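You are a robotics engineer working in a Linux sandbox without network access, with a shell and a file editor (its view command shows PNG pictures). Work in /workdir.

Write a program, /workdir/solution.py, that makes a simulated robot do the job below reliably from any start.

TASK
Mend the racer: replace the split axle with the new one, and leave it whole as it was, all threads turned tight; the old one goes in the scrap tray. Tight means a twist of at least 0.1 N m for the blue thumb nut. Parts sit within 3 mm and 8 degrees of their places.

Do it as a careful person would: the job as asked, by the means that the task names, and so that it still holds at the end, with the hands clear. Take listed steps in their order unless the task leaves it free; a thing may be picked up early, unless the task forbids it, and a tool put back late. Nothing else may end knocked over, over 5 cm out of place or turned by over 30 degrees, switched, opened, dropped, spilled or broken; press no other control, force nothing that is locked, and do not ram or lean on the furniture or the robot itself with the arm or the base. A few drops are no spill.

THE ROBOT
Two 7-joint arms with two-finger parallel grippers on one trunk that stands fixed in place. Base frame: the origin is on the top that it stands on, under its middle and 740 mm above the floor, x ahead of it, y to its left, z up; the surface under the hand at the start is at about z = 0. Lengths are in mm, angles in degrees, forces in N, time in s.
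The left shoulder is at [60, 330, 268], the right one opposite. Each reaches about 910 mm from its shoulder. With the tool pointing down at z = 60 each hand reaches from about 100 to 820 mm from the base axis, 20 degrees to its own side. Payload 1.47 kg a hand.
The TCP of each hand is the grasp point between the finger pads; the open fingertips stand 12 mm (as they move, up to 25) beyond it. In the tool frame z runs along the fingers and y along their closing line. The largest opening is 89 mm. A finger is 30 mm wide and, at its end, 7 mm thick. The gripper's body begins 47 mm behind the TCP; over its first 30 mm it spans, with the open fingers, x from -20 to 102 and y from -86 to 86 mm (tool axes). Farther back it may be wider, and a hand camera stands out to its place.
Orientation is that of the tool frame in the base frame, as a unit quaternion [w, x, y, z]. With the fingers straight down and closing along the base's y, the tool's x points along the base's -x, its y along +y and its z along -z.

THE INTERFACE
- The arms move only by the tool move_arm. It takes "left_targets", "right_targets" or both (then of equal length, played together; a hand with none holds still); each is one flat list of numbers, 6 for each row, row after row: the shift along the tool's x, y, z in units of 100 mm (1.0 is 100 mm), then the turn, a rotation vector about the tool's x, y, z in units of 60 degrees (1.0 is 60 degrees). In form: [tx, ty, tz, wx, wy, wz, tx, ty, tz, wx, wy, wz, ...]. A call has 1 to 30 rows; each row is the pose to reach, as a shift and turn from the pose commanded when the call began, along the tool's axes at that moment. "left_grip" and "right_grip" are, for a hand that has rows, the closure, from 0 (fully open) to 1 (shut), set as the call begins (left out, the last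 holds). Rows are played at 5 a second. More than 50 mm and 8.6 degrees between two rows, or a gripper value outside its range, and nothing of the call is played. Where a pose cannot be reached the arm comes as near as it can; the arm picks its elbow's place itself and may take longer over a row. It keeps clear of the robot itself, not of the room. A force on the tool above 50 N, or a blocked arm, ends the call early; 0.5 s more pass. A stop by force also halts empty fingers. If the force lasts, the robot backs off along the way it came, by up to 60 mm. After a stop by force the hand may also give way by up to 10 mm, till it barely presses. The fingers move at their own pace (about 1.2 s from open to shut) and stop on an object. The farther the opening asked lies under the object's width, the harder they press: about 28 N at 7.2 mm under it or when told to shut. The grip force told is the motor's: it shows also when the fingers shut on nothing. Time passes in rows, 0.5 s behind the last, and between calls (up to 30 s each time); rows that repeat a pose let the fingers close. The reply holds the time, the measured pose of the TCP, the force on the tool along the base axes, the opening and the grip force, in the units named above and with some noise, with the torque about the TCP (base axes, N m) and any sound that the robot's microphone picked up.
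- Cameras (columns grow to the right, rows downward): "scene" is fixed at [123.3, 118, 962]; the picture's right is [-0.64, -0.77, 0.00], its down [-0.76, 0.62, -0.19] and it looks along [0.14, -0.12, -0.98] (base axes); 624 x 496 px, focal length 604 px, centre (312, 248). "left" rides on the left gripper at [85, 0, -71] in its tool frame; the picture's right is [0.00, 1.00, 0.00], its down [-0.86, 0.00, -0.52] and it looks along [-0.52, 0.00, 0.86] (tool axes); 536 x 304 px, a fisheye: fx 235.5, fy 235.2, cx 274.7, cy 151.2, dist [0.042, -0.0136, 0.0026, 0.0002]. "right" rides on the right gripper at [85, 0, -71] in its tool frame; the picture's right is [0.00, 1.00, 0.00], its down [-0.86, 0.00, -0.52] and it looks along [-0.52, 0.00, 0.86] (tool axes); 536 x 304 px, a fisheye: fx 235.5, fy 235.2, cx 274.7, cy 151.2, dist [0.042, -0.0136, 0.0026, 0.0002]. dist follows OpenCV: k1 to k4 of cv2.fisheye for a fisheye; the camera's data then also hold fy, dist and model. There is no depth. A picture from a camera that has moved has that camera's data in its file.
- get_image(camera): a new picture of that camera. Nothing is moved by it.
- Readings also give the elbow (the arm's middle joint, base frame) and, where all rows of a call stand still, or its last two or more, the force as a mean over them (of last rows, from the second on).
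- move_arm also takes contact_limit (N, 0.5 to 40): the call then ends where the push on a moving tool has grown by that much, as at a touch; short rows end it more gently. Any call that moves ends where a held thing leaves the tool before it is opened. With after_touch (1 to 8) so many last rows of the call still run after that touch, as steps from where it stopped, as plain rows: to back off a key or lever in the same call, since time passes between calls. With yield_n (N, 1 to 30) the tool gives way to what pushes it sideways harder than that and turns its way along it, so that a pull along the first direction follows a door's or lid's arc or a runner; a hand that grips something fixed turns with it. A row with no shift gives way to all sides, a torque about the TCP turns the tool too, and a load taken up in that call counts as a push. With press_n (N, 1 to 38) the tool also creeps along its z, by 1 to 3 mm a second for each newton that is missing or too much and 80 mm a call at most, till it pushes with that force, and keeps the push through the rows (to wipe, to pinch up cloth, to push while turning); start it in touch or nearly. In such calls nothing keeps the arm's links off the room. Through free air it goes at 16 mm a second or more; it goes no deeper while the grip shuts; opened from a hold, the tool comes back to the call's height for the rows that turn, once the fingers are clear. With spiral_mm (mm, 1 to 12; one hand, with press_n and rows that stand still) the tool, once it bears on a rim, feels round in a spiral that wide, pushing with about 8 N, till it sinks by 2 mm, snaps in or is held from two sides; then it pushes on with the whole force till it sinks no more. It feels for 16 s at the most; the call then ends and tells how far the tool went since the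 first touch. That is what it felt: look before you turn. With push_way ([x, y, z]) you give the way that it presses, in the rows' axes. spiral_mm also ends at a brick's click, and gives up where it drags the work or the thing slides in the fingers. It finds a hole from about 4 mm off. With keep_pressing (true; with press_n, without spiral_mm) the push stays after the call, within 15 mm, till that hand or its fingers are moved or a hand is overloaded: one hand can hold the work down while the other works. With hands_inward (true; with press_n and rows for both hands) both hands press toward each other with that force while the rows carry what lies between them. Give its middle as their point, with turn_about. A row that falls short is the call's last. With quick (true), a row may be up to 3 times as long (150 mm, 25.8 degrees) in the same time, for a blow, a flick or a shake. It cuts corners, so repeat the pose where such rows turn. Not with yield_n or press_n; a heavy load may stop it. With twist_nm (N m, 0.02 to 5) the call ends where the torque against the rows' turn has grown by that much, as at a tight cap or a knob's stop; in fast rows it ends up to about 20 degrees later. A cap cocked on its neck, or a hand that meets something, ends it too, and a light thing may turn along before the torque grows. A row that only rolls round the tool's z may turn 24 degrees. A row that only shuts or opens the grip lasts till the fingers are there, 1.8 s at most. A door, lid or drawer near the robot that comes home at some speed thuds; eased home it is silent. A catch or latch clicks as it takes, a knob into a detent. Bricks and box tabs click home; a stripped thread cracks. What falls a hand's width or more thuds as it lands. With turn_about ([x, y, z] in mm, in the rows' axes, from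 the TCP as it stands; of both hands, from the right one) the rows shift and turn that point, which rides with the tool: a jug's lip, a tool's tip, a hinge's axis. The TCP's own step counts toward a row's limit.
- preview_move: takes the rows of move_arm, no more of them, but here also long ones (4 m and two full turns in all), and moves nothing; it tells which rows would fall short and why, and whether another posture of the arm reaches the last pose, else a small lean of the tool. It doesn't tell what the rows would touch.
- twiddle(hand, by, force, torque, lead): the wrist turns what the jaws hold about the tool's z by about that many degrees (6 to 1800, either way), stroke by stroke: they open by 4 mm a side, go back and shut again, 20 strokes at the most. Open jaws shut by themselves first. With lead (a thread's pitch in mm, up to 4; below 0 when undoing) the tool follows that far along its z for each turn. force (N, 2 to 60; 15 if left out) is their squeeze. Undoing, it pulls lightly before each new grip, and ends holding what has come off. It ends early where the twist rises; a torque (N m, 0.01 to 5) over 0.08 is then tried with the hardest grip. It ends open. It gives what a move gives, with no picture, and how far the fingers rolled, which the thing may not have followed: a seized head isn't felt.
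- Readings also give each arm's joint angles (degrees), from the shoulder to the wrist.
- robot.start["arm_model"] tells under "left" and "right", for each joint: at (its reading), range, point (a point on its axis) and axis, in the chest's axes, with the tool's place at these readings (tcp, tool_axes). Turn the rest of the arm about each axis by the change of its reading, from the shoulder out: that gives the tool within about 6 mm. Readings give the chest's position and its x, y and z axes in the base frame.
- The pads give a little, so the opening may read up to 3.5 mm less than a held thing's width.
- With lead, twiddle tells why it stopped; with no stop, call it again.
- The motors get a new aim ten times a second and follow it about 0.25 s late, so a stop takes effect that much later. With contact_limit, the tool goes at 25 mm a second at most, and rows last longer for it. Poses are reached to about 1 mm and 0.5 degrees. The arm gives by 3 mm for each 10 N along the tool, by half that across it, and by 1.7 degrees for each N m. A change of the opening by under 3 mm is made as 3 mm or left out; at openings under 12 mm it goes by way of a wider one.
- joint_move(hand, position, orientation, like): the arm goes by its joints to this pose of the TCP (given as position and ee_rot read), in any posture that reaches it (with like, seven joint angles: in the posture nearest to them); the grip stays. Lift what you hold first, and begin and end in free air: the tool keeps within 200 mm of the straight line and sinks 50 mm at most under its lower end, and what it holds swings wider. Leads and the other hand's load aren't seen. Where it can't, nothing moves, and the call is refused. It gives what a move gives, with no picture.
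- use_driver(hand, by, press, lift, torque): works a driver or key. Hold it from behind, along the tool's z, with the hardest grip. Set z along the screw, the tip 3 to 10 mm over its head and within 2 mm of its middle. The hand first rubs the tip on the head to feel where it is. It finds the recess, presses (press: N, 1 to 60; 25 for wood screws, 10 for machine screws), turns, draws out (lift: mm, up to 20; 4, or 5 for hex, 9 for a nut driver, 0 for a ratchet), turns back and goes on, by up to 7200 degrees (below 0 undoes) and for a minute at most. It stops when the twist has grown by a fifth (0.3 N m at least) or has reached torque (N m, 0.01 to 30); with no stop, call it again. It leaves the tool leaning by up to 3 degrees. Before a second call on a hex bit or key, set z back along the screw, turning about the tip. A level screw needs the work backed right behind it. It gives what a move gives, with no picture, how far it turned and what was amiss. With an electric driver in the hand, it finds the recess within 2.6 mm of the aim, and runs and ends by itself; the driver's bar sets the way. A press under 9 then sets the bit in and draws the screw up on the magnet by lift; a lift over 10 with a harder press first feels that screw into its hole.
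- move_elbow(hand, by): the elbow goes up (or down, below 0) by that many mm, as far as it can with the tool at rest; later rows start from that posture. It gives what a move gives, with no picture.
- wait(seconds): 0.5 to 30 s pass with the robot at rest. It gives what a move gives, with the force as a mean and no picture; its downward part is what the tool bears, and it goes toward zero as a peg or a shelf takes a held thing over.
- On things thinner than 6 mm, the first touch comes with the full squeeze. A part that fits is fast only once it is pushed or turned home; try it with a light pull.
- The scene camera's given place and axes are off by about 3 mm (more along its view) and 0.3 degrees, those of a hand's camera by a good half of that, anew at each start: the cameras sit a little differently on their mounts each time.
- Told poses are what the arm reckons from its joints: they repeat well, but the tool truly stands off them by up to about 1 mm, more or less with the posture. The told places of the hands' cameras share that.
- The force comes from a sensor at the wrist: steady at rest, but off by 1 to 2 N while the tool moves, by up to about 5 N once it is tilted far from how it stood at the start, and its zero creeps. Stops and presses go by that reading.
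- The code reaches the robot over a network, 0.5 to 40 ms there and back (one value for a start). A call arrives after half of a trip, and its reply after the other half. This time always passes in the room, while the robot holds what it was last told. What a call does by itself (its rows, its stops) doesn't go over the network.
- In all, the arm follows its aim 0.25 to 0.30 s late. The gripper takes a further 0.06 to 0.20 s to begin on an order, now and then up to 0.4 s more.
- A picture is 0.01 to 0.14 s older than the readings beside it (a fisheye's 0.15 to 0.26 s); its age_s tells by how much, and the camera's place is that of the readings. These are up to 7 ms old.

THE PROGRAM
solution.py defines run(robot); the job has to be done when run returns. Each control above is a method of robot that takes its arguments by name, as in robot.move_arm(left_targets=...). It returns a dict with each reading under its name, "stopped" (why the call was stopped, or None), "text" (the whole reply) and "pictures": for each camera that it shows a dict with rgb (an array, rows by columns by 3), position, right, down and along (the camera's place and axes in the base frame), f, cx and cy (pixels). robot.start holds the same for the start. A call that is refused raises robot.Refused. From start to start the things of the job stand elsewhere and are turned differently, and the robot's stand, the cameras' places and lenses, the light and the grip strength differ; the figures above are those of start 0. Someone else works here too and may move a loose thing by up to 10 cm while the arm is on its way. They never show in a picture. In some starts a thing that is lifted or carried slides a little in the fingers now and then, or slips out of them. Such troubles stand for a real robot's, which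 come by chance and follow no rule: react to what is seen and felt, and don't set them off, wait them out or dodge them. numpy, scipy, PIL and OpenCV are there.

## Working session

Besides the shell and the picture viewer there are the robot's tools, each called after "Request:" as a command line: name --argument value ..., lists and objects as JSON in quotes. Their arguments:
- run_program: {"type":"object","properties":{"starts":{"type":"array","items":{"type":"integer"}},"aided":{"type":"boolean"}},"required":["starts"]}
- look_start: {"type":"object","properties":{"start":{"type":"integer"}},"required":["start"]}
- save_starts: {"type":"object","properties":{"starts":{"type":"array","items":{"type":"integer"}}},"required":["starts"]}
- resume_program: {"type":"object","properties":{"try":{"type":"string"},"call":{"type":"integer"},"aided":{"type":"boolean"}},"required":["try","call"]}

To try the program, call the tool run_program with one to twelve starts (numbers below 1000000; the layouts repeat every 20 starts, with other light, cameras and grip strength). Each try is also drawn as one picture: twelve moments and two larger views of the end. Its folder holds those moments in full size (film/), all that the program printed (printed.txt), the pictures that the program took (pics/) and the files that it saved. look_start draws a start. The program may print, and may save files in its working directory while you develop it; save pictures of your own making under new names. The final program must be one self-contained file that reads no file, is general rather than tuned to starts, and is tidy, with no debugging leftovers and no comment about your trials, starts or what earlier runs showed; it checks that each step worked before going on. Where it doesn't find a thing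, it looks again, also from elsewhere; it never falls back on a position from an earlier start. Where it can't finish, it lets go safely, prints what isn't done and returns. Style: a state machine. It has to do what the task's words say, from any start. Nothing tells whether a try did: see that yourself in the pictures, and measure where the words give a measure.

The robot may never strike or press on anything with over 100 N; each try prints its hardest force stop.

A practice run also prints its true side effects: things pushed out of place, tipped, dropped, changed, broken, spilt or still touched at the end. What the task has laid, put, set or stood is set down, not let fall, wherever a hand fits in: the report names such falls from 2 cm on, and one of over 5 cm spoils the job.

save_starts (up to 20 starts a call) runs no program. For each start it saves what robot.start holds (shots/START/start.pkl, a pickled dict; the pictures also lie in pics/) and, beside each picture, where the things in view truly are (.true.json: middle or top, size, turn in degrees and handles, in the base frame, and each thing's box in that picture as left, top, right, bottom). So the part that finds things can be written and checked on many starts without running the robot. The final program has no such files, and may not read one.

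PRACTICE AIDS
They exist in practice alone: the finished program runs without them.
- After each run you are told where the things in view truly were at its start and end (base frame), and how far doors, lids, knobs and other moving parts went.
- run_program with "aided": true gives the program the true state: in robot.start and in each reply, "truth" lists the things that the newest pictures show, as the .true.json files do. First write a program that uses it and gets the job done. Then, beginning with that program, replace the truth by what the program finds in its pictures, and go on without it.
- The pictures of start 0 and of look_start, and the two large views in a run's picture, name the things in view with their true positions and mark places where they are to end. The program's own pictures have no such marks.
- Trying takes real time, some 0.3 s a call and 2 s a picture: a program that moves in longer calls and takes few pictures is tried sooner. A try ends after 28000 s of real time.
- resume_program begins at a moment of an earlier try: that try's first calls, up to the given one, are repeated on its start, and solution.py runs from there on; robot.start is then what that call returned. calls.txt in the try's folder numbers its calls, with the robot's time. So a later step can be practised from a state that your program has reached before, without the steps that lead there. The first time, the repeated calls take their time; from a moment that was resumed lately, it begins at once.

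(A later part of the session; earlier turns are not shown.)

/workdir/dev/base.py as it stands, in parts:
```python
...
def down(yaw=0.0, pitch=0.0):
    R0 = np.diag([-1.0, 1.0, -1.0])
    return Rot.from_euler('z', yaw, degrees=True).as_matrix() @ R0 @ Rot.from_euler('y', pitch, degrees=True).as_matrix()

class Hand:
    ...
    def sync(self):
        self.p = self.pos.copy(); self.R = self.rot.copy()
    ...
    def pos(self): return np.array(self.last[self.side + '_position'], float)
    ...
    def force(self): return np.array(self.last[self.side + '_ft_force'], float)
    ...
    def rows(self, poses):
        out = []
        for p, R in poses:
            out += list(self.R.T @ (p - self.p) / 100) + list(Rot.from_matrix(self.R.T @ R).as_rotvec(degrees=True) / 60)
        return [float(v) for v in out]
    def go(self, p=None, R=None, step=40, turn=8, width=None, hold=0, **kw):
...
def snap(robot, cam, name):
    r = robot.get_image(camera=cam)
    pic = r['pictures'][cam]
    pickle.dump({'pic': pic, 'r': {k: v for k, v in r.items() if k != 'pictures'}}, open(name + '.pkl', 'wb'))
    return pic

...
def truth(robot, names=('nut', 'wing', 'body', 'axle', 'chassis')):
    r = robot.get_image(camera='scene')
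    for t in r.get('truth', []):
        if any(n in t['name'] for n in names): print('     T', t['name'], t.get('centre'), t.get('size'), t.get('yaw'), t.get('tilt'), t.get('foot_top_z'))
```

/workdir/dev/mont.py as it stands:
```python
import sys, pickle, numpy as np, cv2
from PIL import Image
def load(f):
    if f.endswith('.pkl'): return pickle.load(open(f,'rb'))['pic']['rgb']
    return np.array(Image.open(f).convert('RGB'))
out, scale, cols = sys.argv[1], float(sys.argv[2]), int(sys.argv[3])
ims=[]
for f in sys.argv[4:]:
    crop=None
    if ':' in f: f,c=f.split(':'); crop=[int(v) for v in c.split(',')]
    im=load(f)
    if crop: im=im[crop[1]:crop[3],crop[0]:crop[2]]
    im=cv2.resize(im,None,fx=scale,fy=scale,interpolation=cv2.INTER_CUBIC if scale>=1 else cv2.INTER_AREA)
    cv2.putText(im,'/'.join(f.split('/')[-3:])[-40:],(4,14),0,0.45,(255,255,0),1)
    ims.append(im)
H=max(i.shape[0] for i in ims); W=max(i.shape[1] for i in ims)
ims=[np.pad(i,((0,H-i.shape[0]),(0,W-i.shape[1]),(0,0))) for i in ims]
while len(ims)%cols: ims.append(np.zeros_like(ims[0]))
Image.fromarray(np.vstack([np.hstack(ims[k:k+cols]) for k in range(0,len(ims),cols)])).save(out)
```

View /workdir/dev/m.png

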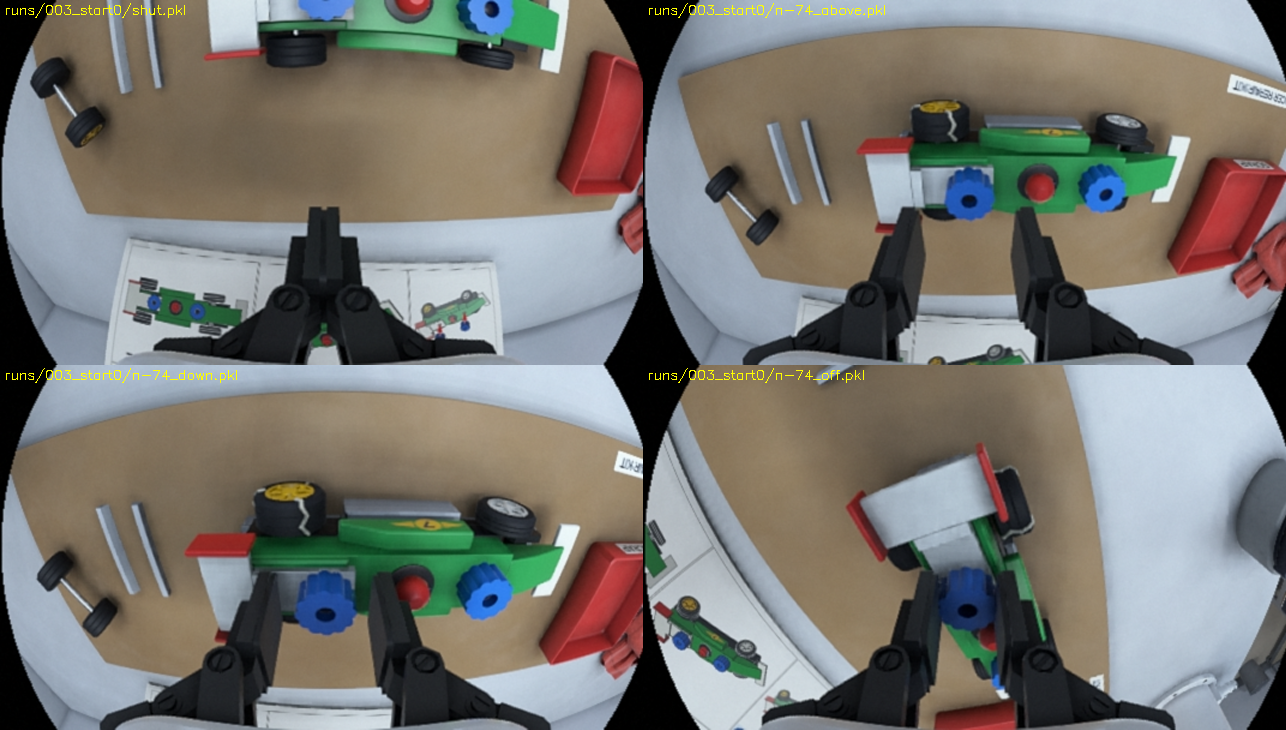

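```bash
cd /workdir; cat >> dev/base.py <<'EOF'

def yaw_of(R):
    return np.degrees(np.arctan2(-R[1, 0], -R[0, 0]))

def roll(h, by, rise=0.0, rate=20, hold=0, **kw):
    """turn about base z by `by` degrees (ccw from above positive)"""
    n = max(1, int(np.ceil(abs(by) / rate)))
    done = 0
    while done < n:
        m = min(n - done, int(170 // abs(by / n)), 30 - hold)
        poses = [(h.p + [0, 0, rise * k / n], Rot.from_euler('z', by * k / n, degrees=True).as_matrix() @ h.R) for k in range(1, m + 1)]
        done += m
        if done == n: poses += [poses[-1]] * hold
        h.last = h.robot.move_arm(**{h.side + '_targets': h.rows(poses)}, **kw)
        if h.last['stopped']:
            h.sync(); return
        h.p, h.R = poses[-1]
        if 'press_n' in kw: h.p[2] = h.pos[2]

def brief(h, tag=''):
    r = h.last; s = h.side
    extra = [l[:110] for l in r['text'].split('\n') if not l.startswith(('left','right','time_s','chest','stops so'))]
    print(f"{tag:10s} t{r['time_s']} pos {r[s+'_position']} yaw {yaw_of(h.rot):.1f} F {r[s+'_ft_force']} M {r[s+'_moment']} open {r[s+'_opening']} {r[s+'_finger_force']} J7 {r[s+'_joint angles'][6]}", extra or '')
EOF
cat > dev/x3.py <<'EOF'
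def run(robot):
    h = Hand(robot, 'right')
    l = Hand(robot, 'left')
    l.go([330, 330, 300], down())
    y, z0 = -74, 61
    h.go([280, y, 125], down(-90), width=36)
    roll(h, -90); brief(h)
    h.go([280, y, z0 + 3 + 24.8], step=10, hold=2); brief(h, 'down')
    for k in range(16):
        h.go(width=15, hold=4); brief(h, 'grip')
        z = h.p[2]
        roll(h, 180, rise=0.625, hold=3); brief(h, 'turned')
        if k >= 8:
            h.go(h.p + [0, 0, 3], step=1.5, hold=4); brief(h, 'pull'); truth(robot, ['nut'])
            h.go(h.p + [0, 0, -3], step=1.5, hold=2)
        h.go(width=34, hold=3)
        truth(robot, ['nut'])
        roll(h, -180, rate=23)
    h.go([280, y, 125]); snap(robot, 'right', 'a')
EOF
cat dev/base.py dev/x3.py > solution.py
```

```text
(no output)
```

Request:
run_program --starts '[0]' --aided true

```text
start 0: the program ran to its end; ended at 194 s after 142 calls; force stops 0; side effects: none; picture: runs/004_start0/film.png
truly, at the start (base frame, mm): narrow axle middle [280.0, 28.0, 29.0], turned -90.0 degrees; new axle middle [324.0, -290.0, 26.0], turned -57.0 degrees; green racer body middle [280.0, -16.0, 54.0], turned -90.0 degrees; white racer wing middle [280.0, -96.0, 62.0], turned -90.0 degrees; blue thumb nut middle [280.0, 4.0, 63.0], turned -90.0 degrees; blue thumb nut middle [280.0, -74.0, 68.0], turned -90.0 degrees; split axle middle [280.0, -92.0, 29.0], turned -90.0 degrees; scrap tray top [345.0, 205.0, 12.0], turned -90.0 degrees; racer leaflet middle [601.0, -99.0, 133.0], turned -95.0 degrees; scrap tray middle [345.0, 205.0, 23.0], turned -90.0 degrees; racer repair kit board middle [325.0, -30.0, 14.0], turned -90.0 degrees; racer chassis middle [280.0, -30.0, 44.0], turned -90.0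 degrees; red t-shirt middle [433.0, 451.0, 32.0], its own corners (two of the hem, then the upper outer ends) [[354.0, 447.0, 1.0], [426.0, 456.0, 1.0], [482.0, 353.0, 1.0], [378.0, 528.0, 1.0]], the middle of its top edge [516.0, 430.0, 5.0], 20% lying open
truly, at the end (base frame, mm): narrow axle middle [280.0, 27.0, 29.0], turned -90.0 degrees; new axle middle [324.0, -290.0, 26.0], turned -57.0 degrees; green racer body middle [280.0, -17.0, 54.0], turned -90.0 degrees; white racer wing middle [280.0, -97.0, 62.0], turned -90.0 degrees; blue thumb nut middle [280.0, 4.0, 63.0], turned -90.0 degrees; blue thumb nut middle [280.0, -74.0, 75.0], turned -88.0 degrees; split axle middle [280.0, -92.0, 29.0], turned -90.0 degrees; scrap tray top [345.0, 205.0, 12.0], turned -90.0 degrees; racer chassis middle [280.0, -30.0, 44.0], turned -90.0 degrees; racer repair kit board middle [325.0, -30.0, 14.0], turned -90.0 degrees; scrap tray middle [345.0, 205.0, 23.0], turned -90.0 degrees; red t-shirt middle [433.0, 451.0, 32.0], its own corners (two of the hem, then the upper outer ends) [[354.0, 447.0, 1.0], [426.0, 456.0, 1.0], [482.0, 353.0, 1.0], [378.0, 528.0, 1.0]], the middle of its top edge [516.0, 430.0, 5.0], 20% lying open; racer leaflet middle [601.0, -99.0, 133.0], turned -95.0 degrees
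 -122.0 
pull       t147.9 pos [279.5, -74.4, 101.3] yaw 0.1 F [0.5, 0.0, -1.0] M [-0.02, 0.09, 0.0] open 25.7 28.4 J7 -121.8 
     T blue thumb nut [280.0, 4.0, 63.0] [26.0, 26.0, 14.0] -90.0 0 [56.0, 70.0]
     T blue thumb nut [280.0, -74.0, 80.0] [26.0, 26.0, 14.0] 91.0 0 [72.0, 87.0]
     T blue thumb nut [280.0, 4.0, 63.0] [26.0, 26.0, 14.0] -90.0 0 [56.0, 70.0]
     T blue thumb nut [280.0, -74.0, 75.0] [26.0, 26.0, 14.0] 91.0 0 [68.0, 82.0]
grip       t155.7 pos [279.8, -74.3, 97.9] yaw -179.7 F [0.4, -0.4, -0.6] M [0.06, 0.09, 0.0] open 25.7 27.9 J7 50.3 
turned     t159.2 pos [279.4, -74.1, 98.4] yaw 0.1 F [0.3, -0.1, -0.1] M [0.01, 0.06, 0.01] open 25.7 27.8 J7 -121.6 
pull       t160.9 pos [279.4, -74.3, 101.5] yaw 0.1 F [0.8, 0.1, -0.5] M [-0.01, 0.13, 0.0] open 25.7 27.9 J7 -121.4 
     T blue thumb nut [280.0, 4.0, 63.0] [26.0, 26.0, 14.0] -90.0 0 [56.0, 70.0]
     T blue thumb nut [279.0, -74.0, 79.0] [26.0, 26.0, 14.0] -89.0 0 [71.0, 86.0]
     T blue thumb nut [280.0, 4.0, 63.0] [26.0, 26.0, 14.0] -90.0 0 [56.0, 70.0]
     T blue thumb nut [280.0, -74.0, 75.0] [26.0, 26.0, 14.0] -89.0 0 [68.0, 82.0]
grip       t168.9 pos [279.6, -73.9, 98.8] yaw 179.8 F [0.6, -0.2, -0.2] M [0.01, 0.1, 0.0] open 25.7 27.9 J7 51.1 
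turned     t172.4 pos [279.5, -74.2, 98.9] yaw -0.2 F [0.4, 0.1, -0.4] M [-0.01, 0.08, 0.01] open 25.7 28.1 J7 -121.6 
pull       t174.1 pos [279.5, -74.1, 102.0] yaw -0.2 F [0.8, 0.1, -0.8] M [-0.01, 0.14, 0.01] open 25.7 27.8 J7 -121.4 
     T blue thumb nut [280.0, 4.0, 63.0] [26.0, 26.0, 14.0] -90.0 0 [56.0, 70.0]
     T blue thumb nut [280.0, -74.0, 79.0] [26.0, 26.0, 14.0] 91.0 0 [72.0, 86.0]
     T blue thumb nut [280.0, 4.0, 63.0] [26.0, 26.0, 14.0] -90.0 0 [56.0, 70.0]
     T blue thumb nut [280.0, -74.0, 75.0] [26.0, 26.0, 14.0] 91.0 0 [68.0, 82.0]
grip       t181.9 pos [280.0, -74.2, 99.2] yaw 179.9 F [0.8, -0.2, -0.5] M [0.02, 0.12, 0.0] open 25.7 28.0 J7 50.8 
turned     t185.4 pos [279.6, -74.0, 100.7] yaw -0.1 F [0.5, -0.3, -0.4] M [0.03, 0.09, 0.01] open 25.7 27.7 J7 -121.5 
pull       t187.1 pos [279.4, -74.3, 102.4] yaw -0.1 F [0.6, -0.6, -0.6] M [0.09, 0.1, 0.01] open 25.7 28.1 J7 -121.3 
     T blue thumb nut [280.0, 4.0, 63.0] [26.0, 26.0, 14.0] -90.0 0 [56.0, 70.0]
     T blue thumb nut [279.0, -74.0, 78.0] [26.0, 26.0, 14.0] -89.0 0 [71.0, 85.0]
     T blue thumb nut [280.0, 4.0, 63.0] [26.0, 26.0, 14.0] -90.0 0 [56.0, 70.0]
     T blue thumb nut [280.0, -74.0, 75.0] [26.0, 26.0, 14.0] -88.0 0 [68.0, 82.0]
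```

```bash
cd /workdir; D=$(ls -d runs/* | tail -1); cut -c1-200 $D/printed.txt | grep -v "nut \[2[78].\.0, [2-6]\.0" | sed 's/blue thumb nut//; s/\[26.0, 26.0, 14.0\]//'
```

```text
           t6.7 pos [279.7, -74.2, 125.1] yaw 179.7 F [0.4, 0.3, 0.2] M [-0.04, 0.07, 0.01] open 35.5 0.0 J7 52.8 
down       t8.4 pos [279.6, -74.2, 88.9] yaw -180.0 F [0.4, 0.2, 0.1] M [-0.03, 0.06, 0.01] open 35.5 0.2 J7 51.8 
grip       t10.6 pos [279.6, -74.1, 89.0] yaw -180.0 F [0.5, 0.7, 0.4] M [0.01, 0.05, 0.0] open 25.7 27.8 J7 51.8 
turned     t14.1 pos [280.1, -74.5, 89.5] yaw 0.2 F [0.3, 0.4, -0.1] M [-0.03, 0.03, 0.02] open 25.7 27.8 J7 -122.9 
     T  [280.0, -74.0, 69.0]  90.0 0 [62.0, 76.0]
grip       t20.8 pos [280.1, -74.4, 89.3] yaw 179.9 F [-0.1, -0.7, -0.5] M [0.03, -0.01, -0.01] open 25.7 28.1 J7 50.9 
turned     t24.2 pos [279.7, -74.4, 89.8] yaw -0.0 F [-0.3, -0.3, -0.1] M [0.02, 0.01, 0.01] open 25.7 27.2 J7 -122.2 
     T  [280.0, -74.0, 69.0]  -90.0 0 [62.0, 76.0]
grip       t30.4 pos [279.9, -74.3, 90.2] yaw 179.8 F [0.4, 0.2, -0.2] M [0.0, 0.05, -0.01] open 25.7 28.3 J7 51.1 
turned     t33.9 pos [279.7, -74.2, 90.7] yaw 0.0 F [0.3, 0.2, 0.0] M [0.0, 0.06, 0.01] open 25.7 27.8 J7 -121.5 
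     T  [280.0, -74.0, 70.0]  91.0 0 [63.0, 77.0]
grip       t40.4 pos [279.3, -74.3, 91.0] yaw 179.8 F [-0.1, 0.0, 0.3] M [0.0, 0.0, 0.01] open 25.7 27.9 J7 51.6 
turned     t43.8 pos [279.9, -73.9, 91.6] yaw 0.0 F [0.5, 0.0, 0.1] M [-0.01, 0.05, 0.02] open 25.7 27.8 J7 -122.2 
     T  [280.0, -74.0, 70.0]  -89.0 0 [63.0, 77.0]
grip       t50.2 pos [279.9, -74.1, 92.2] yaw -180.0 F [0.8, -0.1, 0.0] M [0.05, 0.08, -0.01] open 25.7 27.8 J7 50.9 
turned     t53.7 pos [279.7, -74.0, 92.8] yaw -0.1 F [0.4, 0.1, 0.1] M [-0.03, 0.05, 0.01] open 25.7 28.0 J7 -121.9 
     T  [280.0, -74.0, 71.0]  91.0 0 [64.0, 78.0]
grip       t60.2 pos [279.9, -74.0, 92.2] yaw 179.8 F [0.1, -0.4, -0.5] M [0.06, 0.04, 0.0] open 25.7 26.9 J7 51.1 
turned     t63.7 pos [280.0, -73.9, 92.8] yaw 0.0 F [0.4, 0.1, -0.2] M [-0.01, 0.05, 0.01] open 25.7 28.0 J7 -121.9 
     T  [280.0, -74.0, 72.0]  -89.0 0 [65.0, 79.0]
grip       t69.9 pos [280.3, -74.3, 93.0] yaw 179.8 F [0.2, 0.0, 0.1] M [-0.01, 0.03, -0.01] open 25.7 28.3 J7 51.1 
turned     t73.4 pos [279.3, -74.3, 93.6] yaw -0.0 F [0.1, -0.4, 0.4] M [0.04, 0.03, 0.02] open 25.7 28.4 J7 -121.4 
     T  [280.0, -74.0, 72.0]  91.0 0 [65.0, 79.0]
grip       t79.9 pos [279.8, -73.8, 93.8] yaw -180.0 F [0.7, 0.2, -0.2] M [-0.03, 0.1, 0.01] open 25.7 27.6 J7 51.4 
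turned     t83.5 pos [279.8, -73.8, 94.3] yaw 0.1 F [0.6, 0.3, -0.1] M [-0.01, 0.1, 0.01] open 25.7 27.6 J7 -122.5 
     T  [280.0, -74.0, 73.0]  -89.0 0 [66.0, 80.0]
grip       t89.9 pos [280.1, -74.0, 94.3] yaw -180.0 F [0.4, 0.6, -0.2] M [-0.03, 0.06, -0.02] open 25.7 27.9 J7 50.4 
turned     t93.4 pos [279.5, -74.1, 94.7] yaw -0.1 F [0.8, -0.4, -0.2] M [0.03, 0.1, 0.03] open 25.7 27.6 J7 -122.0 
pull       t95.2 pos [279.7, -74.1, 97.0] yaw -0.1 F [0.3, 0.6, -2.9] M [-0.01, 0.1, 0.0] open 25.7 27.9 J7 -121.8 
     T  [280.0, -74.0, 76.0]  91.0 0 [69.0, 83.0]
     T  [280.0, -74.0, 73.0]  91.0 0 [66.0, 80.0]
grip       t103.1 pos [280.0, -74.0, 95.1] yaw 179.9 F [0.5, 0.2, -0.4] M [-0.04, 0.1, 0.0] open 25.7 27.8 J7 50.9 
turned     t106.6 pos [279.9, -74.0, 95.7] yaw 0.1 F [0.5, -0.3, 0.0] M [0.01, 0.06, 0.02] open 25.7 27.4 J7 -122.2 
pull       t108.4 pos [279.7, -74.1, 98.4] yaw -0.0 F [0.7, 0.1, -3.1] M [0.03, 0.08, 0.01] open 25.7 27.9 J7 -121.9 
     T  [280.0, -74.0, 76.0]  -89.0 0 [69.0, 83.0]
     T  [280.0, -74.0, 74.0]  -89.0 0 [67.0, 81.0]
grip       t116.1 pos [279.9, -73.9, 95.9] yaw 179.8 F [0.4, -0.1, -0.2] M [-0.01, 0.1, -0.02] open 25.7 27.4 J7 50.8 
turned     t119.7 pos [279.6, -73.9, 96.5] yaw -0.0 F [0.4, -0.2, -0.1] M [0.02, 0.09, 0.02] open 25.7 28.0 J7 -121.6 
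pull       t121.5 pos [279.5, -74.0, 98.5] yaw -0.1 F [0.1, 0.2, -2.9] M [-0.08, 0.05, 0.0] open 25.7 28.1 J7 -121.4 
     T  [280.0, -74.0, 77.0]  91.0 0 [70.0, 84.0]
     T  [280.0, -74.0, 74.0]  91.0 0 [67.0, 81.0]
grip       t129.4 pos [279.7, -74.2, 96.2] yaw 180.0 F [0.1, -0.1, -0.5] M [0.01, 0.02, 0.0] open 25.7 28.0 J7 51.2 
turned     t133.0 pos [279.7, -74.4, 96.8] yaw -0.2 F [0.2, 0.0, -0.5] M [0.0, 0.05, 0.02] open 25.7 27.8 J7 -121.7 
pull       t134.8 pos [279.5, -74.4, 100.2] yaw -0.3 F [0.2, 0.2, -0.4] M [-0.03, 0.06, 0.01] open 25.7 27.9 J7 -121.5 
     T  [280.0, -75.0, 78.0]  -89.0 0 [71.0, 85.0]
     T  [280.0, -74.0, 75.0]  -89.0 0 [68.0, 82.0]
grip       t142.7 pos [279.9, -74.5, 97.0] yaw -179.9 F [0.6, 0.0, -0.3] M [-0.01, 0.09, 0.01] open 25.7 28.2 J7 50.1 
turned     t146.2 pos [279.7, -74.6, 98.4] yaw 0.1 F [0.5, 0.1, -0.7] M [-0.01, 0.09, 0.01] open 25.7 27.9 J7 -122.0 
pull       t147.9 pos [279.5, -74.4, 101.3] yaw 0.1 F [0.5, 0.0, -1.0] M [-0.02, 0.09, 0.0] open 25.7 28.4 J7 -121.8 
     T  [280.0, -74.0, 80.0]  91.0 0 [72.0, 87.0]
     T  [280.0, -74.0, 75.0]  91.0 0 [68.0, 82.0]
grip       t155.7 pos [279.8, -74.3, 97.9] yaw -179.7 F [0.4, -0.4, -0.6] M [0.06, 0.09, 0.0] open 25.7 27.9 J7 50.3 
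turned     t159.2 pos [279.4, -74.1, 98.4] yaw 0.1 F [0.3, -0.1, -0.1] M [0.01, 0.06, 0.01] open 25.7 27.8 J7 -121.6 
pull       t160.9 pos [279.4, -74.3, 101.5] yaw 0.1 F [0.8, 0.1, -0.5] M [-0.01, 0.13, 0.0] open 25.7 27.9 J7 -121.4 
     T  [279.0, -74.0, 79.0]  -89.0 0 [71.0, 86.0]
     T  [280.0, -74.0, 75.0]  -89.0 0 [68.0, 82.0]
grip       t168.9 pos [279.6, -73.9, 98.8] yaw 179.8 F [0.6, -0.2, -0.2] M [0.01, 0.1, 0.0] open 25.7 27.9 J7 51.1 
turned     t172.4 pos [279.5, -74.2, 98.9] yaw -0.2 F [0.4, 0.1, -0.4] M [-0.01, 0.08, 0.01] open 25.7 28.1 J7 -121.6 
pull       t174.1 pos [279.5, -74.1, 102.0] yaw -0.2 F [0.8, 0.1, -0.8] M [-0.01, 0.14, 0.01] open 25.7 27.8 J7 -121.4 
     T  [280.0, -74.0, 79.0]  91.0 0 [72.0, 86.0]
     T  [280.0, -74.0, 75.0]  91.0 0 [68.0, 82.0]
grip       t181.9 pos [280.0, -74.2, 99.2] yaw 179.9 F [0.8, -0.2, -0.5] M [0.02, 0.12, 0.0] open 25.7 28.0 J7 50.8 
turned     t185.4 pos [279.6, -74.0, 100.7] yaw -0.1 F [0.5, -0.3, -0.4] M [0.03, 0.09, 0.01] open 25.7 27.7 J7 -121.5 
pull       t187.1 pos [279.4, -74.3, 102.4] yaw -0.1 F [0.6, -0.6, -0.6] M [0.09, 0.1, 0.01] open 25.7 28.1 J7 -121.3 
     T  [279.0, -74.0, 78.0]  -89.0 0 [71.0, 85.0]
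     T  [280.0, -74.0, 75.0]  -88.0 0 [68.0, 82.0]
```

```bash
cd /workdir; cat >> dev/base.py <<'EOF'

def roll(h, by, rise=0.0, rate=23, hold=0, **kw):
    """turn about base z by `by` degrees (ccw from above positive); the tool points down"""
    n = max(1, int(np.ceil(abs(by) / rate)))
    ks = list(range(1, n + 1)) + [n] * hold
    rows = []
    ax = h.R.T @ np.array([0, 0, 1.0])
    for k in ks:
        rows += list(ax * rise * k / n / 100) + list(np.array([0, 0, -1.0]) * by * k / n / 60)
    h.last = h.robot.move_arm(**{h.side + '_targets': [float(v) for v in rows]}, **kw)
    if h.last['stopped']:
        h.sync(); return
    h.p = h.p + [0, 0, rise]; h.R = h.R @ Rot.from_euler('z', -by, degrees=True).as_matrix()
    if 'press_n' in kw: h.p[2] = h.pos[2]
EOF
cat > dev/x4.py <<'EOF'
def run(robot):
    h = Hand(robot, 'right')
    l = Hand(robot, 'left')
    l.go([330, 330, 300], down())
    for y, z0, park in ((-74, 61, [350, 60]), (4, 56, [350, 110])):
        h.go([280, y, 125], down(0), width=36)
        roll(h, -260); brief(h)
        h.go([280, y, z0 + 3 + 24.8], step=10, hold=2); brief(h, 'down')
        for k in range(14):
            h.go(width=15, hold=1); brief(h, 'grip')
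            roll(h, 270, rise=0.9375); brief(h, 'turned')
            if k >= 6:
                h.go(h.p + [0, 0, 3], step=3, hold=3); brief(h, 'pull')
                if h.force[2] > -1.5: break
                h.go(h.p + [0, 0, -3], step=3)
            h.go(width=34)
            roll(h, -270)
        h.go(h.p + [0, 0, 30], step=10); brief(h, 'lift')
        snap(robot, 'right', f'n{y}_lifted')
        h.go([park[0], park[1], 125], down(0))
        snap(robot, 'right', f'n{y}_held')
        h.go([park[0], park[1], 45]); h.go([park[0], park[1], 25], step=2, contact_limit=3); brief(h, 'set')
        h.go(width=40, hold=1); h.go(h.p + [0, 0, 90])
        truth(robot, ['nut'])
    h.go([290, -80, 100], down(0), width=70); snap(robot, 'right', 'w0')
    h.go([280, -40, 105], down(90)); snap(robot, 'right', 'w1')
    h.go([280, -160, 105], down(0)); h.go(R=down(-90)); snap(robot, 'right', 'w2')
    h.go([280, -118, 105]); snap(robot, 'right', 'w3')
    h.go([280, -118, 56 + 21.5], step=10, contact_limit=4); brief(h, 'wing down')
    h.go(width=45, hold=2); brief(h, 'wing grip'); snap(robot, 'right', 'w4')
    h.go(h.p + [0, 0, 25], step=3); brief(h, 'wing lift'); snap(robot, 'right', 'w5')
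    truth(robot, ['wing', 'body'])
    h.go([370, -190, 105]); h.go([370, -190, 45]); h.go([370, -190, 20], step=2, contact_limit=3); brief(h, 'set')
    h.go(width=70, hold=1); h.go(h.p + [0, 0, 70]); snap(robot, 'right', 'w6')
    truth(robot, ['wing', 'body'])
    h.go([280, -140, 105]); snap(robot, 'right', 'b0')
    h.go([280, -35, 105]); snap(robot, 'right', 'b1')
    h.go([280, -35, 40 + 22], step=10, contact_limit=4); brief(h, 'body down')
    h.go(width=43, hold=2); brief(h, 'body grip'); snap(robot, 'right', 'b2')
    h.go(h.p + [0, 0, 45], step=3, hold=3); brief(h, 'body lift'); snap(robot, 'right', 'b3')
    truth(robot, ['wing', 'body', 'chassis'])
    h.go([400, -40, 107]); h.go([400, -40, 45]); h.go([400, -40, 20], step=2, contact_limit=3); brief(h, 'set')
    h.go(width=70, hold=1); h.go(h.p + [0, 0, 70]); snap(robot, 'right', 'b4')
    truth(robot, ['wing', 'body'])
    h.go([280, -140, 100], width=89); snap(robot, 'right', 'c0')
    h.go([280, -90, 90]); snap(robot, 'right', 'c1')
    h.go([280, -90, 100], down(0)); h.go([280, -92, 70]); snap(robot, 'right', 'c2')
    h.go([280, -92, 100]); h.go([290, -35, 100]); snap(robot, 'right', 'c3')
    h.go([360, -92, 100]); snap(robot, 'right', 'c4')
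EOF
cat dev/base.py dev/x4.py > solution.py
```

```text
(no output)
```

Request:
run_program --starts '[0]' --aided true

```text
start 0: the program ran to its end; ended at 239 s after 154 calls; force stops 0; side effects: none; picture: runs/005_start0/film.png
truly, at the start (base frame, mm): narrow axle middle [280.0, 28.0, 29.0], turned -90.0 degrees; new axle middle [324.0, -290.0, 26.0], turned -57.0 degrees; green racer body middle [280.0, -16.0, 54.0], turned -90.0 degrees; white racer wing middle [280.0, -96.0, 62.0], turned -90.0 degrees; blue thumb nut middle [280.0, 4.0, 63.0], turned -90.0 degrees; blue thumb nut middle [280.0, -74.0, 68.0], turned -90.0 degrees; split axle middle [280.0, -92.0, 29.0], turned -90.0 degrees; scrap tray top [345.0, 205.0, 12.0], turned -90.0 degrees; racer leaflet middle [601.0, -99.0, 133.0], turned -95.0 degrees; scrap tray middle [345.0, 205.0, 23.0], turned -90.0 degrees; racer repair kit board middle [325.0, -30.0, 14.0], turned -90.0 degrees; racer chassis middle [280.0, -30.0, 44.0], turned -90.0 degrees; red t-shirt middle [433.0, 451.0, 32.0], its own corners (two of the hem, then the upper outer ends) [[354.0, 447.0, 1.0], [426.0, 456.0, 1.0], [482.0, 353.0, 1.0], [378.0, 528.0, 1.0]], the middle of its top edge [516.0, 430.0, 5.0], 20% lying open
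truly, at the end (base frame, mm): narrow axle middle [280.0, 29.0, 29.0], turned -90.0 degrees; new axle middle [324.0, -290.0, 26.0], turned -57.0 degrees; green racer body middle [401.0, -20.0, 24.0], turned -90.0 degrees; white racer wing middle [368.0, -167.0, 16.0], turned -90.0 degrees; blue thumb nut middle [350.0, 110.0, 15.0], turned 170.0 degrees; blue thumb nut middle [350.0, 60.0, 15.0], turned 169.0 degrees; split axle middle [281.0, -91.0, 29.0], turned -90.0 degrees; scrap tray top [345.0, 205.0, 12.0], turned -90.0 degrees; racer repair kit board middle [325.0, -30.0, 14.0], turned -90.0 degrees; racer chassis middle [280.0, -29.0, 44.0], turned -90.0 degrees; racer leaflet middle [601.0, -99.0, 133.0], turned -95.0 degrees; scrap tray middle [345.0, 205.0, 23.0], turned -90.0 degrees; red t-shirt middle [433.0, 451.0, 32.0], its own corners (two of the hem, then the upper outer ends) [[354.0, 447.0, 1.0], [426.0, 456.0, 1.0], [482.0, 353.0, 1.0], [378.0, 528.0, 1.0]], the middle of its top edge [516.0, 430.0, 5.0], 20% lying open
 M [-0.07, 0.12, 0.01] open 25.4 25.5 J7 -133.2 
lift       t177.9 pos [279.3, 4.6, 125.7] yaw 9.9 F [0.5, -0.1, -0.7] M [0.02, 0.1, 0.0] open 25.4 25.1 J7 -135.5 
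set        t182.2 pos [350.2, 109.8, 36.0] yaw 0.1 F [0.1, 0.0, -0.5] M [-0.04, 0.03, 0.01] open 25.4 25.4 J7 -113.9 ['stopped in row 7 (right hand): the force on the tool changed by as much as was asked; the commanded pose now l']
     T blue thumb nut [350.0, 110.0, 15.0] [26.0, 26.0, 14.0] 170.0 0 [8.0, 22.0]
     T blue thumb nut [350.0, 60.0, 15.0] [26.0, 26.0, 14.0] 169.0 0 [8.0, 22.0]
wing down  t198.1 pos [278.9, -117.1, 78.6] yaw -90.3 F [0.3, 0.2, -0.4] M [-0.04, 0.06, 0.0] open 70.6 0.0 J7 -26.2 
wing grip  t199.8 pos [278.7, -117.3, 78.6] yaw -90.2 F [0.6, 0.0, 0.2] M [0.0, 0.11, 0.0] open 56.6 27.4 J7 -26.2 
wing lift  t202.2 pos [278.8, -117.3, 103.9] yaw -90.3 F [0.0, 0.0, -0.9] M [-0.01, 0.0, 0.0] open 56.6 27.3 J7 -24.7 
     T green racer body [279.0, -16.0, 54.0] [197.0, 54.0, 32.0] -90.0 0 [38.0, 70.0]
     T white racer wing [279.0, -95.0, 87.0] [71.0, 56.0, 16.0] -91.0 0 [79.0, 95.0]
set        t207.4 pos [367.3, -189.4, 33.0] yaw -90.2 F [0.5, 0.4, -1.0] M [-0.06, 0.1, 0.01] open 56.2 27.6 J7 -61.4 ['stopped in row 9 (right hand): the force on the tool changed by as much as was asked; the commanded pose now l']
     T green racer body [279.0, -16.0, 54.0] [197.0, 54.0, 32.0] -90.0 0 [38.0, 70.0]
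     T white racer wing [368.0, -167.0, 16.0] [71.0, 56.0, 16.0] -90.0 0 [8.0, 24.0]
body down  t217.2 pos [281.0, -35.5, 62.0] yaw -90.2 F [0.4, -0.4, -0.6] M [0.05, 0.08, 0.01] open 69.8 0.0 J7 -35.3 
body grip  t218.9 pos [281.0, -35.5, 62.1] yaw -90.2 F [-0.1, -0.3, -0.1] M [0.0, 0.1, 0.01] open 53.8 28.0 J7 -35.3 
body lift  t223.1 pos [281.1, -35.3, 106.9] yaw -90.2 F [0.0, -0.2, -0.9] M [0.03, 0.02, 0.0] open 53.8 27.6 J7 -25.4 
     T green racer body [281.0, -16.0, 99.0] [197.0, 54.0, 32.0] -90.0 0 [83.0, 115.0]
     T white racer wing [368.0, -167.0, 16.0] [71.0, 56.0, 16.0] -90.0 0 [8.0, 24.0]
     T racer chassis [280.0, -29.0, 44.0] [170.0, 36.0, 53.0] -90.0 0 [18.0, 71.0]
set        t227.9 pos [401.0, -40.1, 31.9] yaw -90.2 F [0.0, 0.2, -0.1] M [-0.01, 0.01, 0.02] open 53.8 27.7 J7 -72.0 ['stopped in row 9 (right hand): the force on the tool changed by as much as was asked; the commanded pose now l']
     T green racer body [401.0, -20.0, 24.0] [197.0, 54.0, 32.0] -90.0 0 [8.0, 40.0]
     T white racer wing [368.0, -167.0, 16.0] [71.0, 56.0, 16.0] -90.0 0 [8.0, 24.0]
```

```bash
cd /workdir; D=$(ls -d runs/* | tail -1); cut -c1-150 $D/printed.txt | head -22;  python3 dev/mont.py dev/m.png 1.8 3 $D/{w0,w1,w2,w4,w5,w6,b0,b1,b2,b3,b4,n4_held}.pkl:110,0,440,304;  python3 dev/mont.py dev/m2.png 2.5 2 $D/{c0,c1,c2,c3}.pkl:110,0,440,260
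```

```text
           t6.4 pos [279.5, -74.6, 124.5] yaw 99.8 F [0.1, 0.0, -0.2] M [0.01, 0.02, 0.0] open 35.5 0.2 J7 128.6 
down       t8.1 pos [279.8, -74.1, 89.1] yaw 100.2 F [0.8, -0.1, 0.1] M [0.02, 0.13, 0.01] open 35.5 0.0 J7 128.4 
grip       t9.7 pos [279.8, -74.1, 89.2] yaw 100.2 F [0.5, -0.2, 0.0] M [0.04, 0.06, 0.02] open 25.4 24.9 J7 128.4 
turned     t12.6 pos [279.5, -74.3, 90.1] yaw 10.1 F [0.0, 0.1, -0.1] M [0.0, 0.03, 0.03] open 25.4 23.8 J7 -132.8 
grip       t18.2 pos [279.7, -74.3, 89.8] yaw 100.0 F [0.7, -0.4, 0.1] M [0.01, 0.05, 0.0] open 25.4 25.3 J7 128.6 
turned     t21.2 pos [279.5, -74.3, 90.6] yaw 9.9 F [0.5, 0.0, 0.0] M [-0.01, 0.03, -0.01] open 25.4 24.7 J7 -132.2 
grip       t26.6 pos [279.8, -74.4, 90.3] yaw 100.1 F [0.1, 0.0, -0.2] M [0.01, 0.01, -0.02] open 25.4 25.6 J7 127.6 
turned     t29.6 pos [279.6, -74.3, 91.2] yaw 10.0 F [-0.1, -0.1, -0.1] M [-0.03, 0.03, -0.01] open 25.4 24.6 J7 -133.0 
grip       t35.0 pos [279.6, -74.3, 91.4] yaw 99.8 F [-0.2, -0.3, -0.1] M [0.04, 0.0, -0.02] open 25.4 25.3 J7 128.1 
turned     t38.0 pos [279.7, -74.4, 91.9] yaw 10.0 F [0.3, 0.5, -0.2] M [-0.05, 0.1, 0.0] open 25.4 25.6 J7 -132.7 
grip       t43.2 pos [280.0, -74.5, 91.8] yaw 100.1 F [0.3, -0.1, -0.2] M [0.0, 0.06, 0.0] open 25.4 24.8 J7 128.3 
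turned     t46.2 pos [279.6, -74.2, 92.9] yaw 10.3 F [0.2, -0.2, -0.5] M [-0.04, 0.03, 0.01] open 25.4 24.7 J7 -132.3 
grip       t51.6 pos [280.2, -73.9, 93.5] yaw 100.2 F [0.0, 0.0, -0.5] M [-0.01, 0.07, 0.0] open 25.4 26.0 J7 127.4 
turned     t54.5 pos [280.1, -74.3, 94.4] yaw 10.2 F [0.7, 0.0, 0.2] M [-0.01, 0.06, 0.02] open 25.4 25.1 J7 -132.1 
grip       t60.0 pos [280.0, -74.3, 94.2] yaw 99.8 F [0.7, 0.3, -0.4] M [-0.04, 0.05, 0.0] open 25.4 25.1 J7 127.8 
turned     t62.9 pos [279.9, -74.1, 95.2] yaw 9.9 F [0.5, 0.2, -0.3] M [-0.03, 0.03, 0.0] open 25.4 25.2 J7 -132.5 
pull       t64.3 pos [279.6, -74.4, 97.1] yaw 9.9 F [0.4, 0.4, -2.9] M [0.04, 0.12, 0.01] open 25.4 24.9 J7 -132.4 
grip       t70.5 pos [279.7, -74.0, 95.1] yaw 99.8 F [0.4, 0.0, -0.1] M [0.01, 0.04, -0.02] open 25.4 24.9 J7 128.3 
turned     t73.4 pos [279.9, -74.1, 95.9] yaw 10.0 F [1.1, 0.2, -0.5] M [0.03, 0.08, -0.02] open 25.4 25.1 J7 -132.5 
pull       t74.8 pos [279.8, -74.1, 98.1] yaw 10.0 F [0.4, 1.0, -3.0] M [-0.08, 0.1, 0.0] open 25.4 25.7 J7 -132.4 
grip       t81.0 pos [279.9, -74.1, 95.8] yaw 100.1 F [0.3, -0.3, 0.2] M [0.04, 0.06, -0.01] open 25.4 25.0 J7 128.4 
turned     t83.9 pos [279.0, -74.2, 97.4] yaw 10.2 F [0.5, 0.2, -0.7] M [-0.02, 0.06, 0.01] open 25.4 25.0 J7 -132.3 
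```

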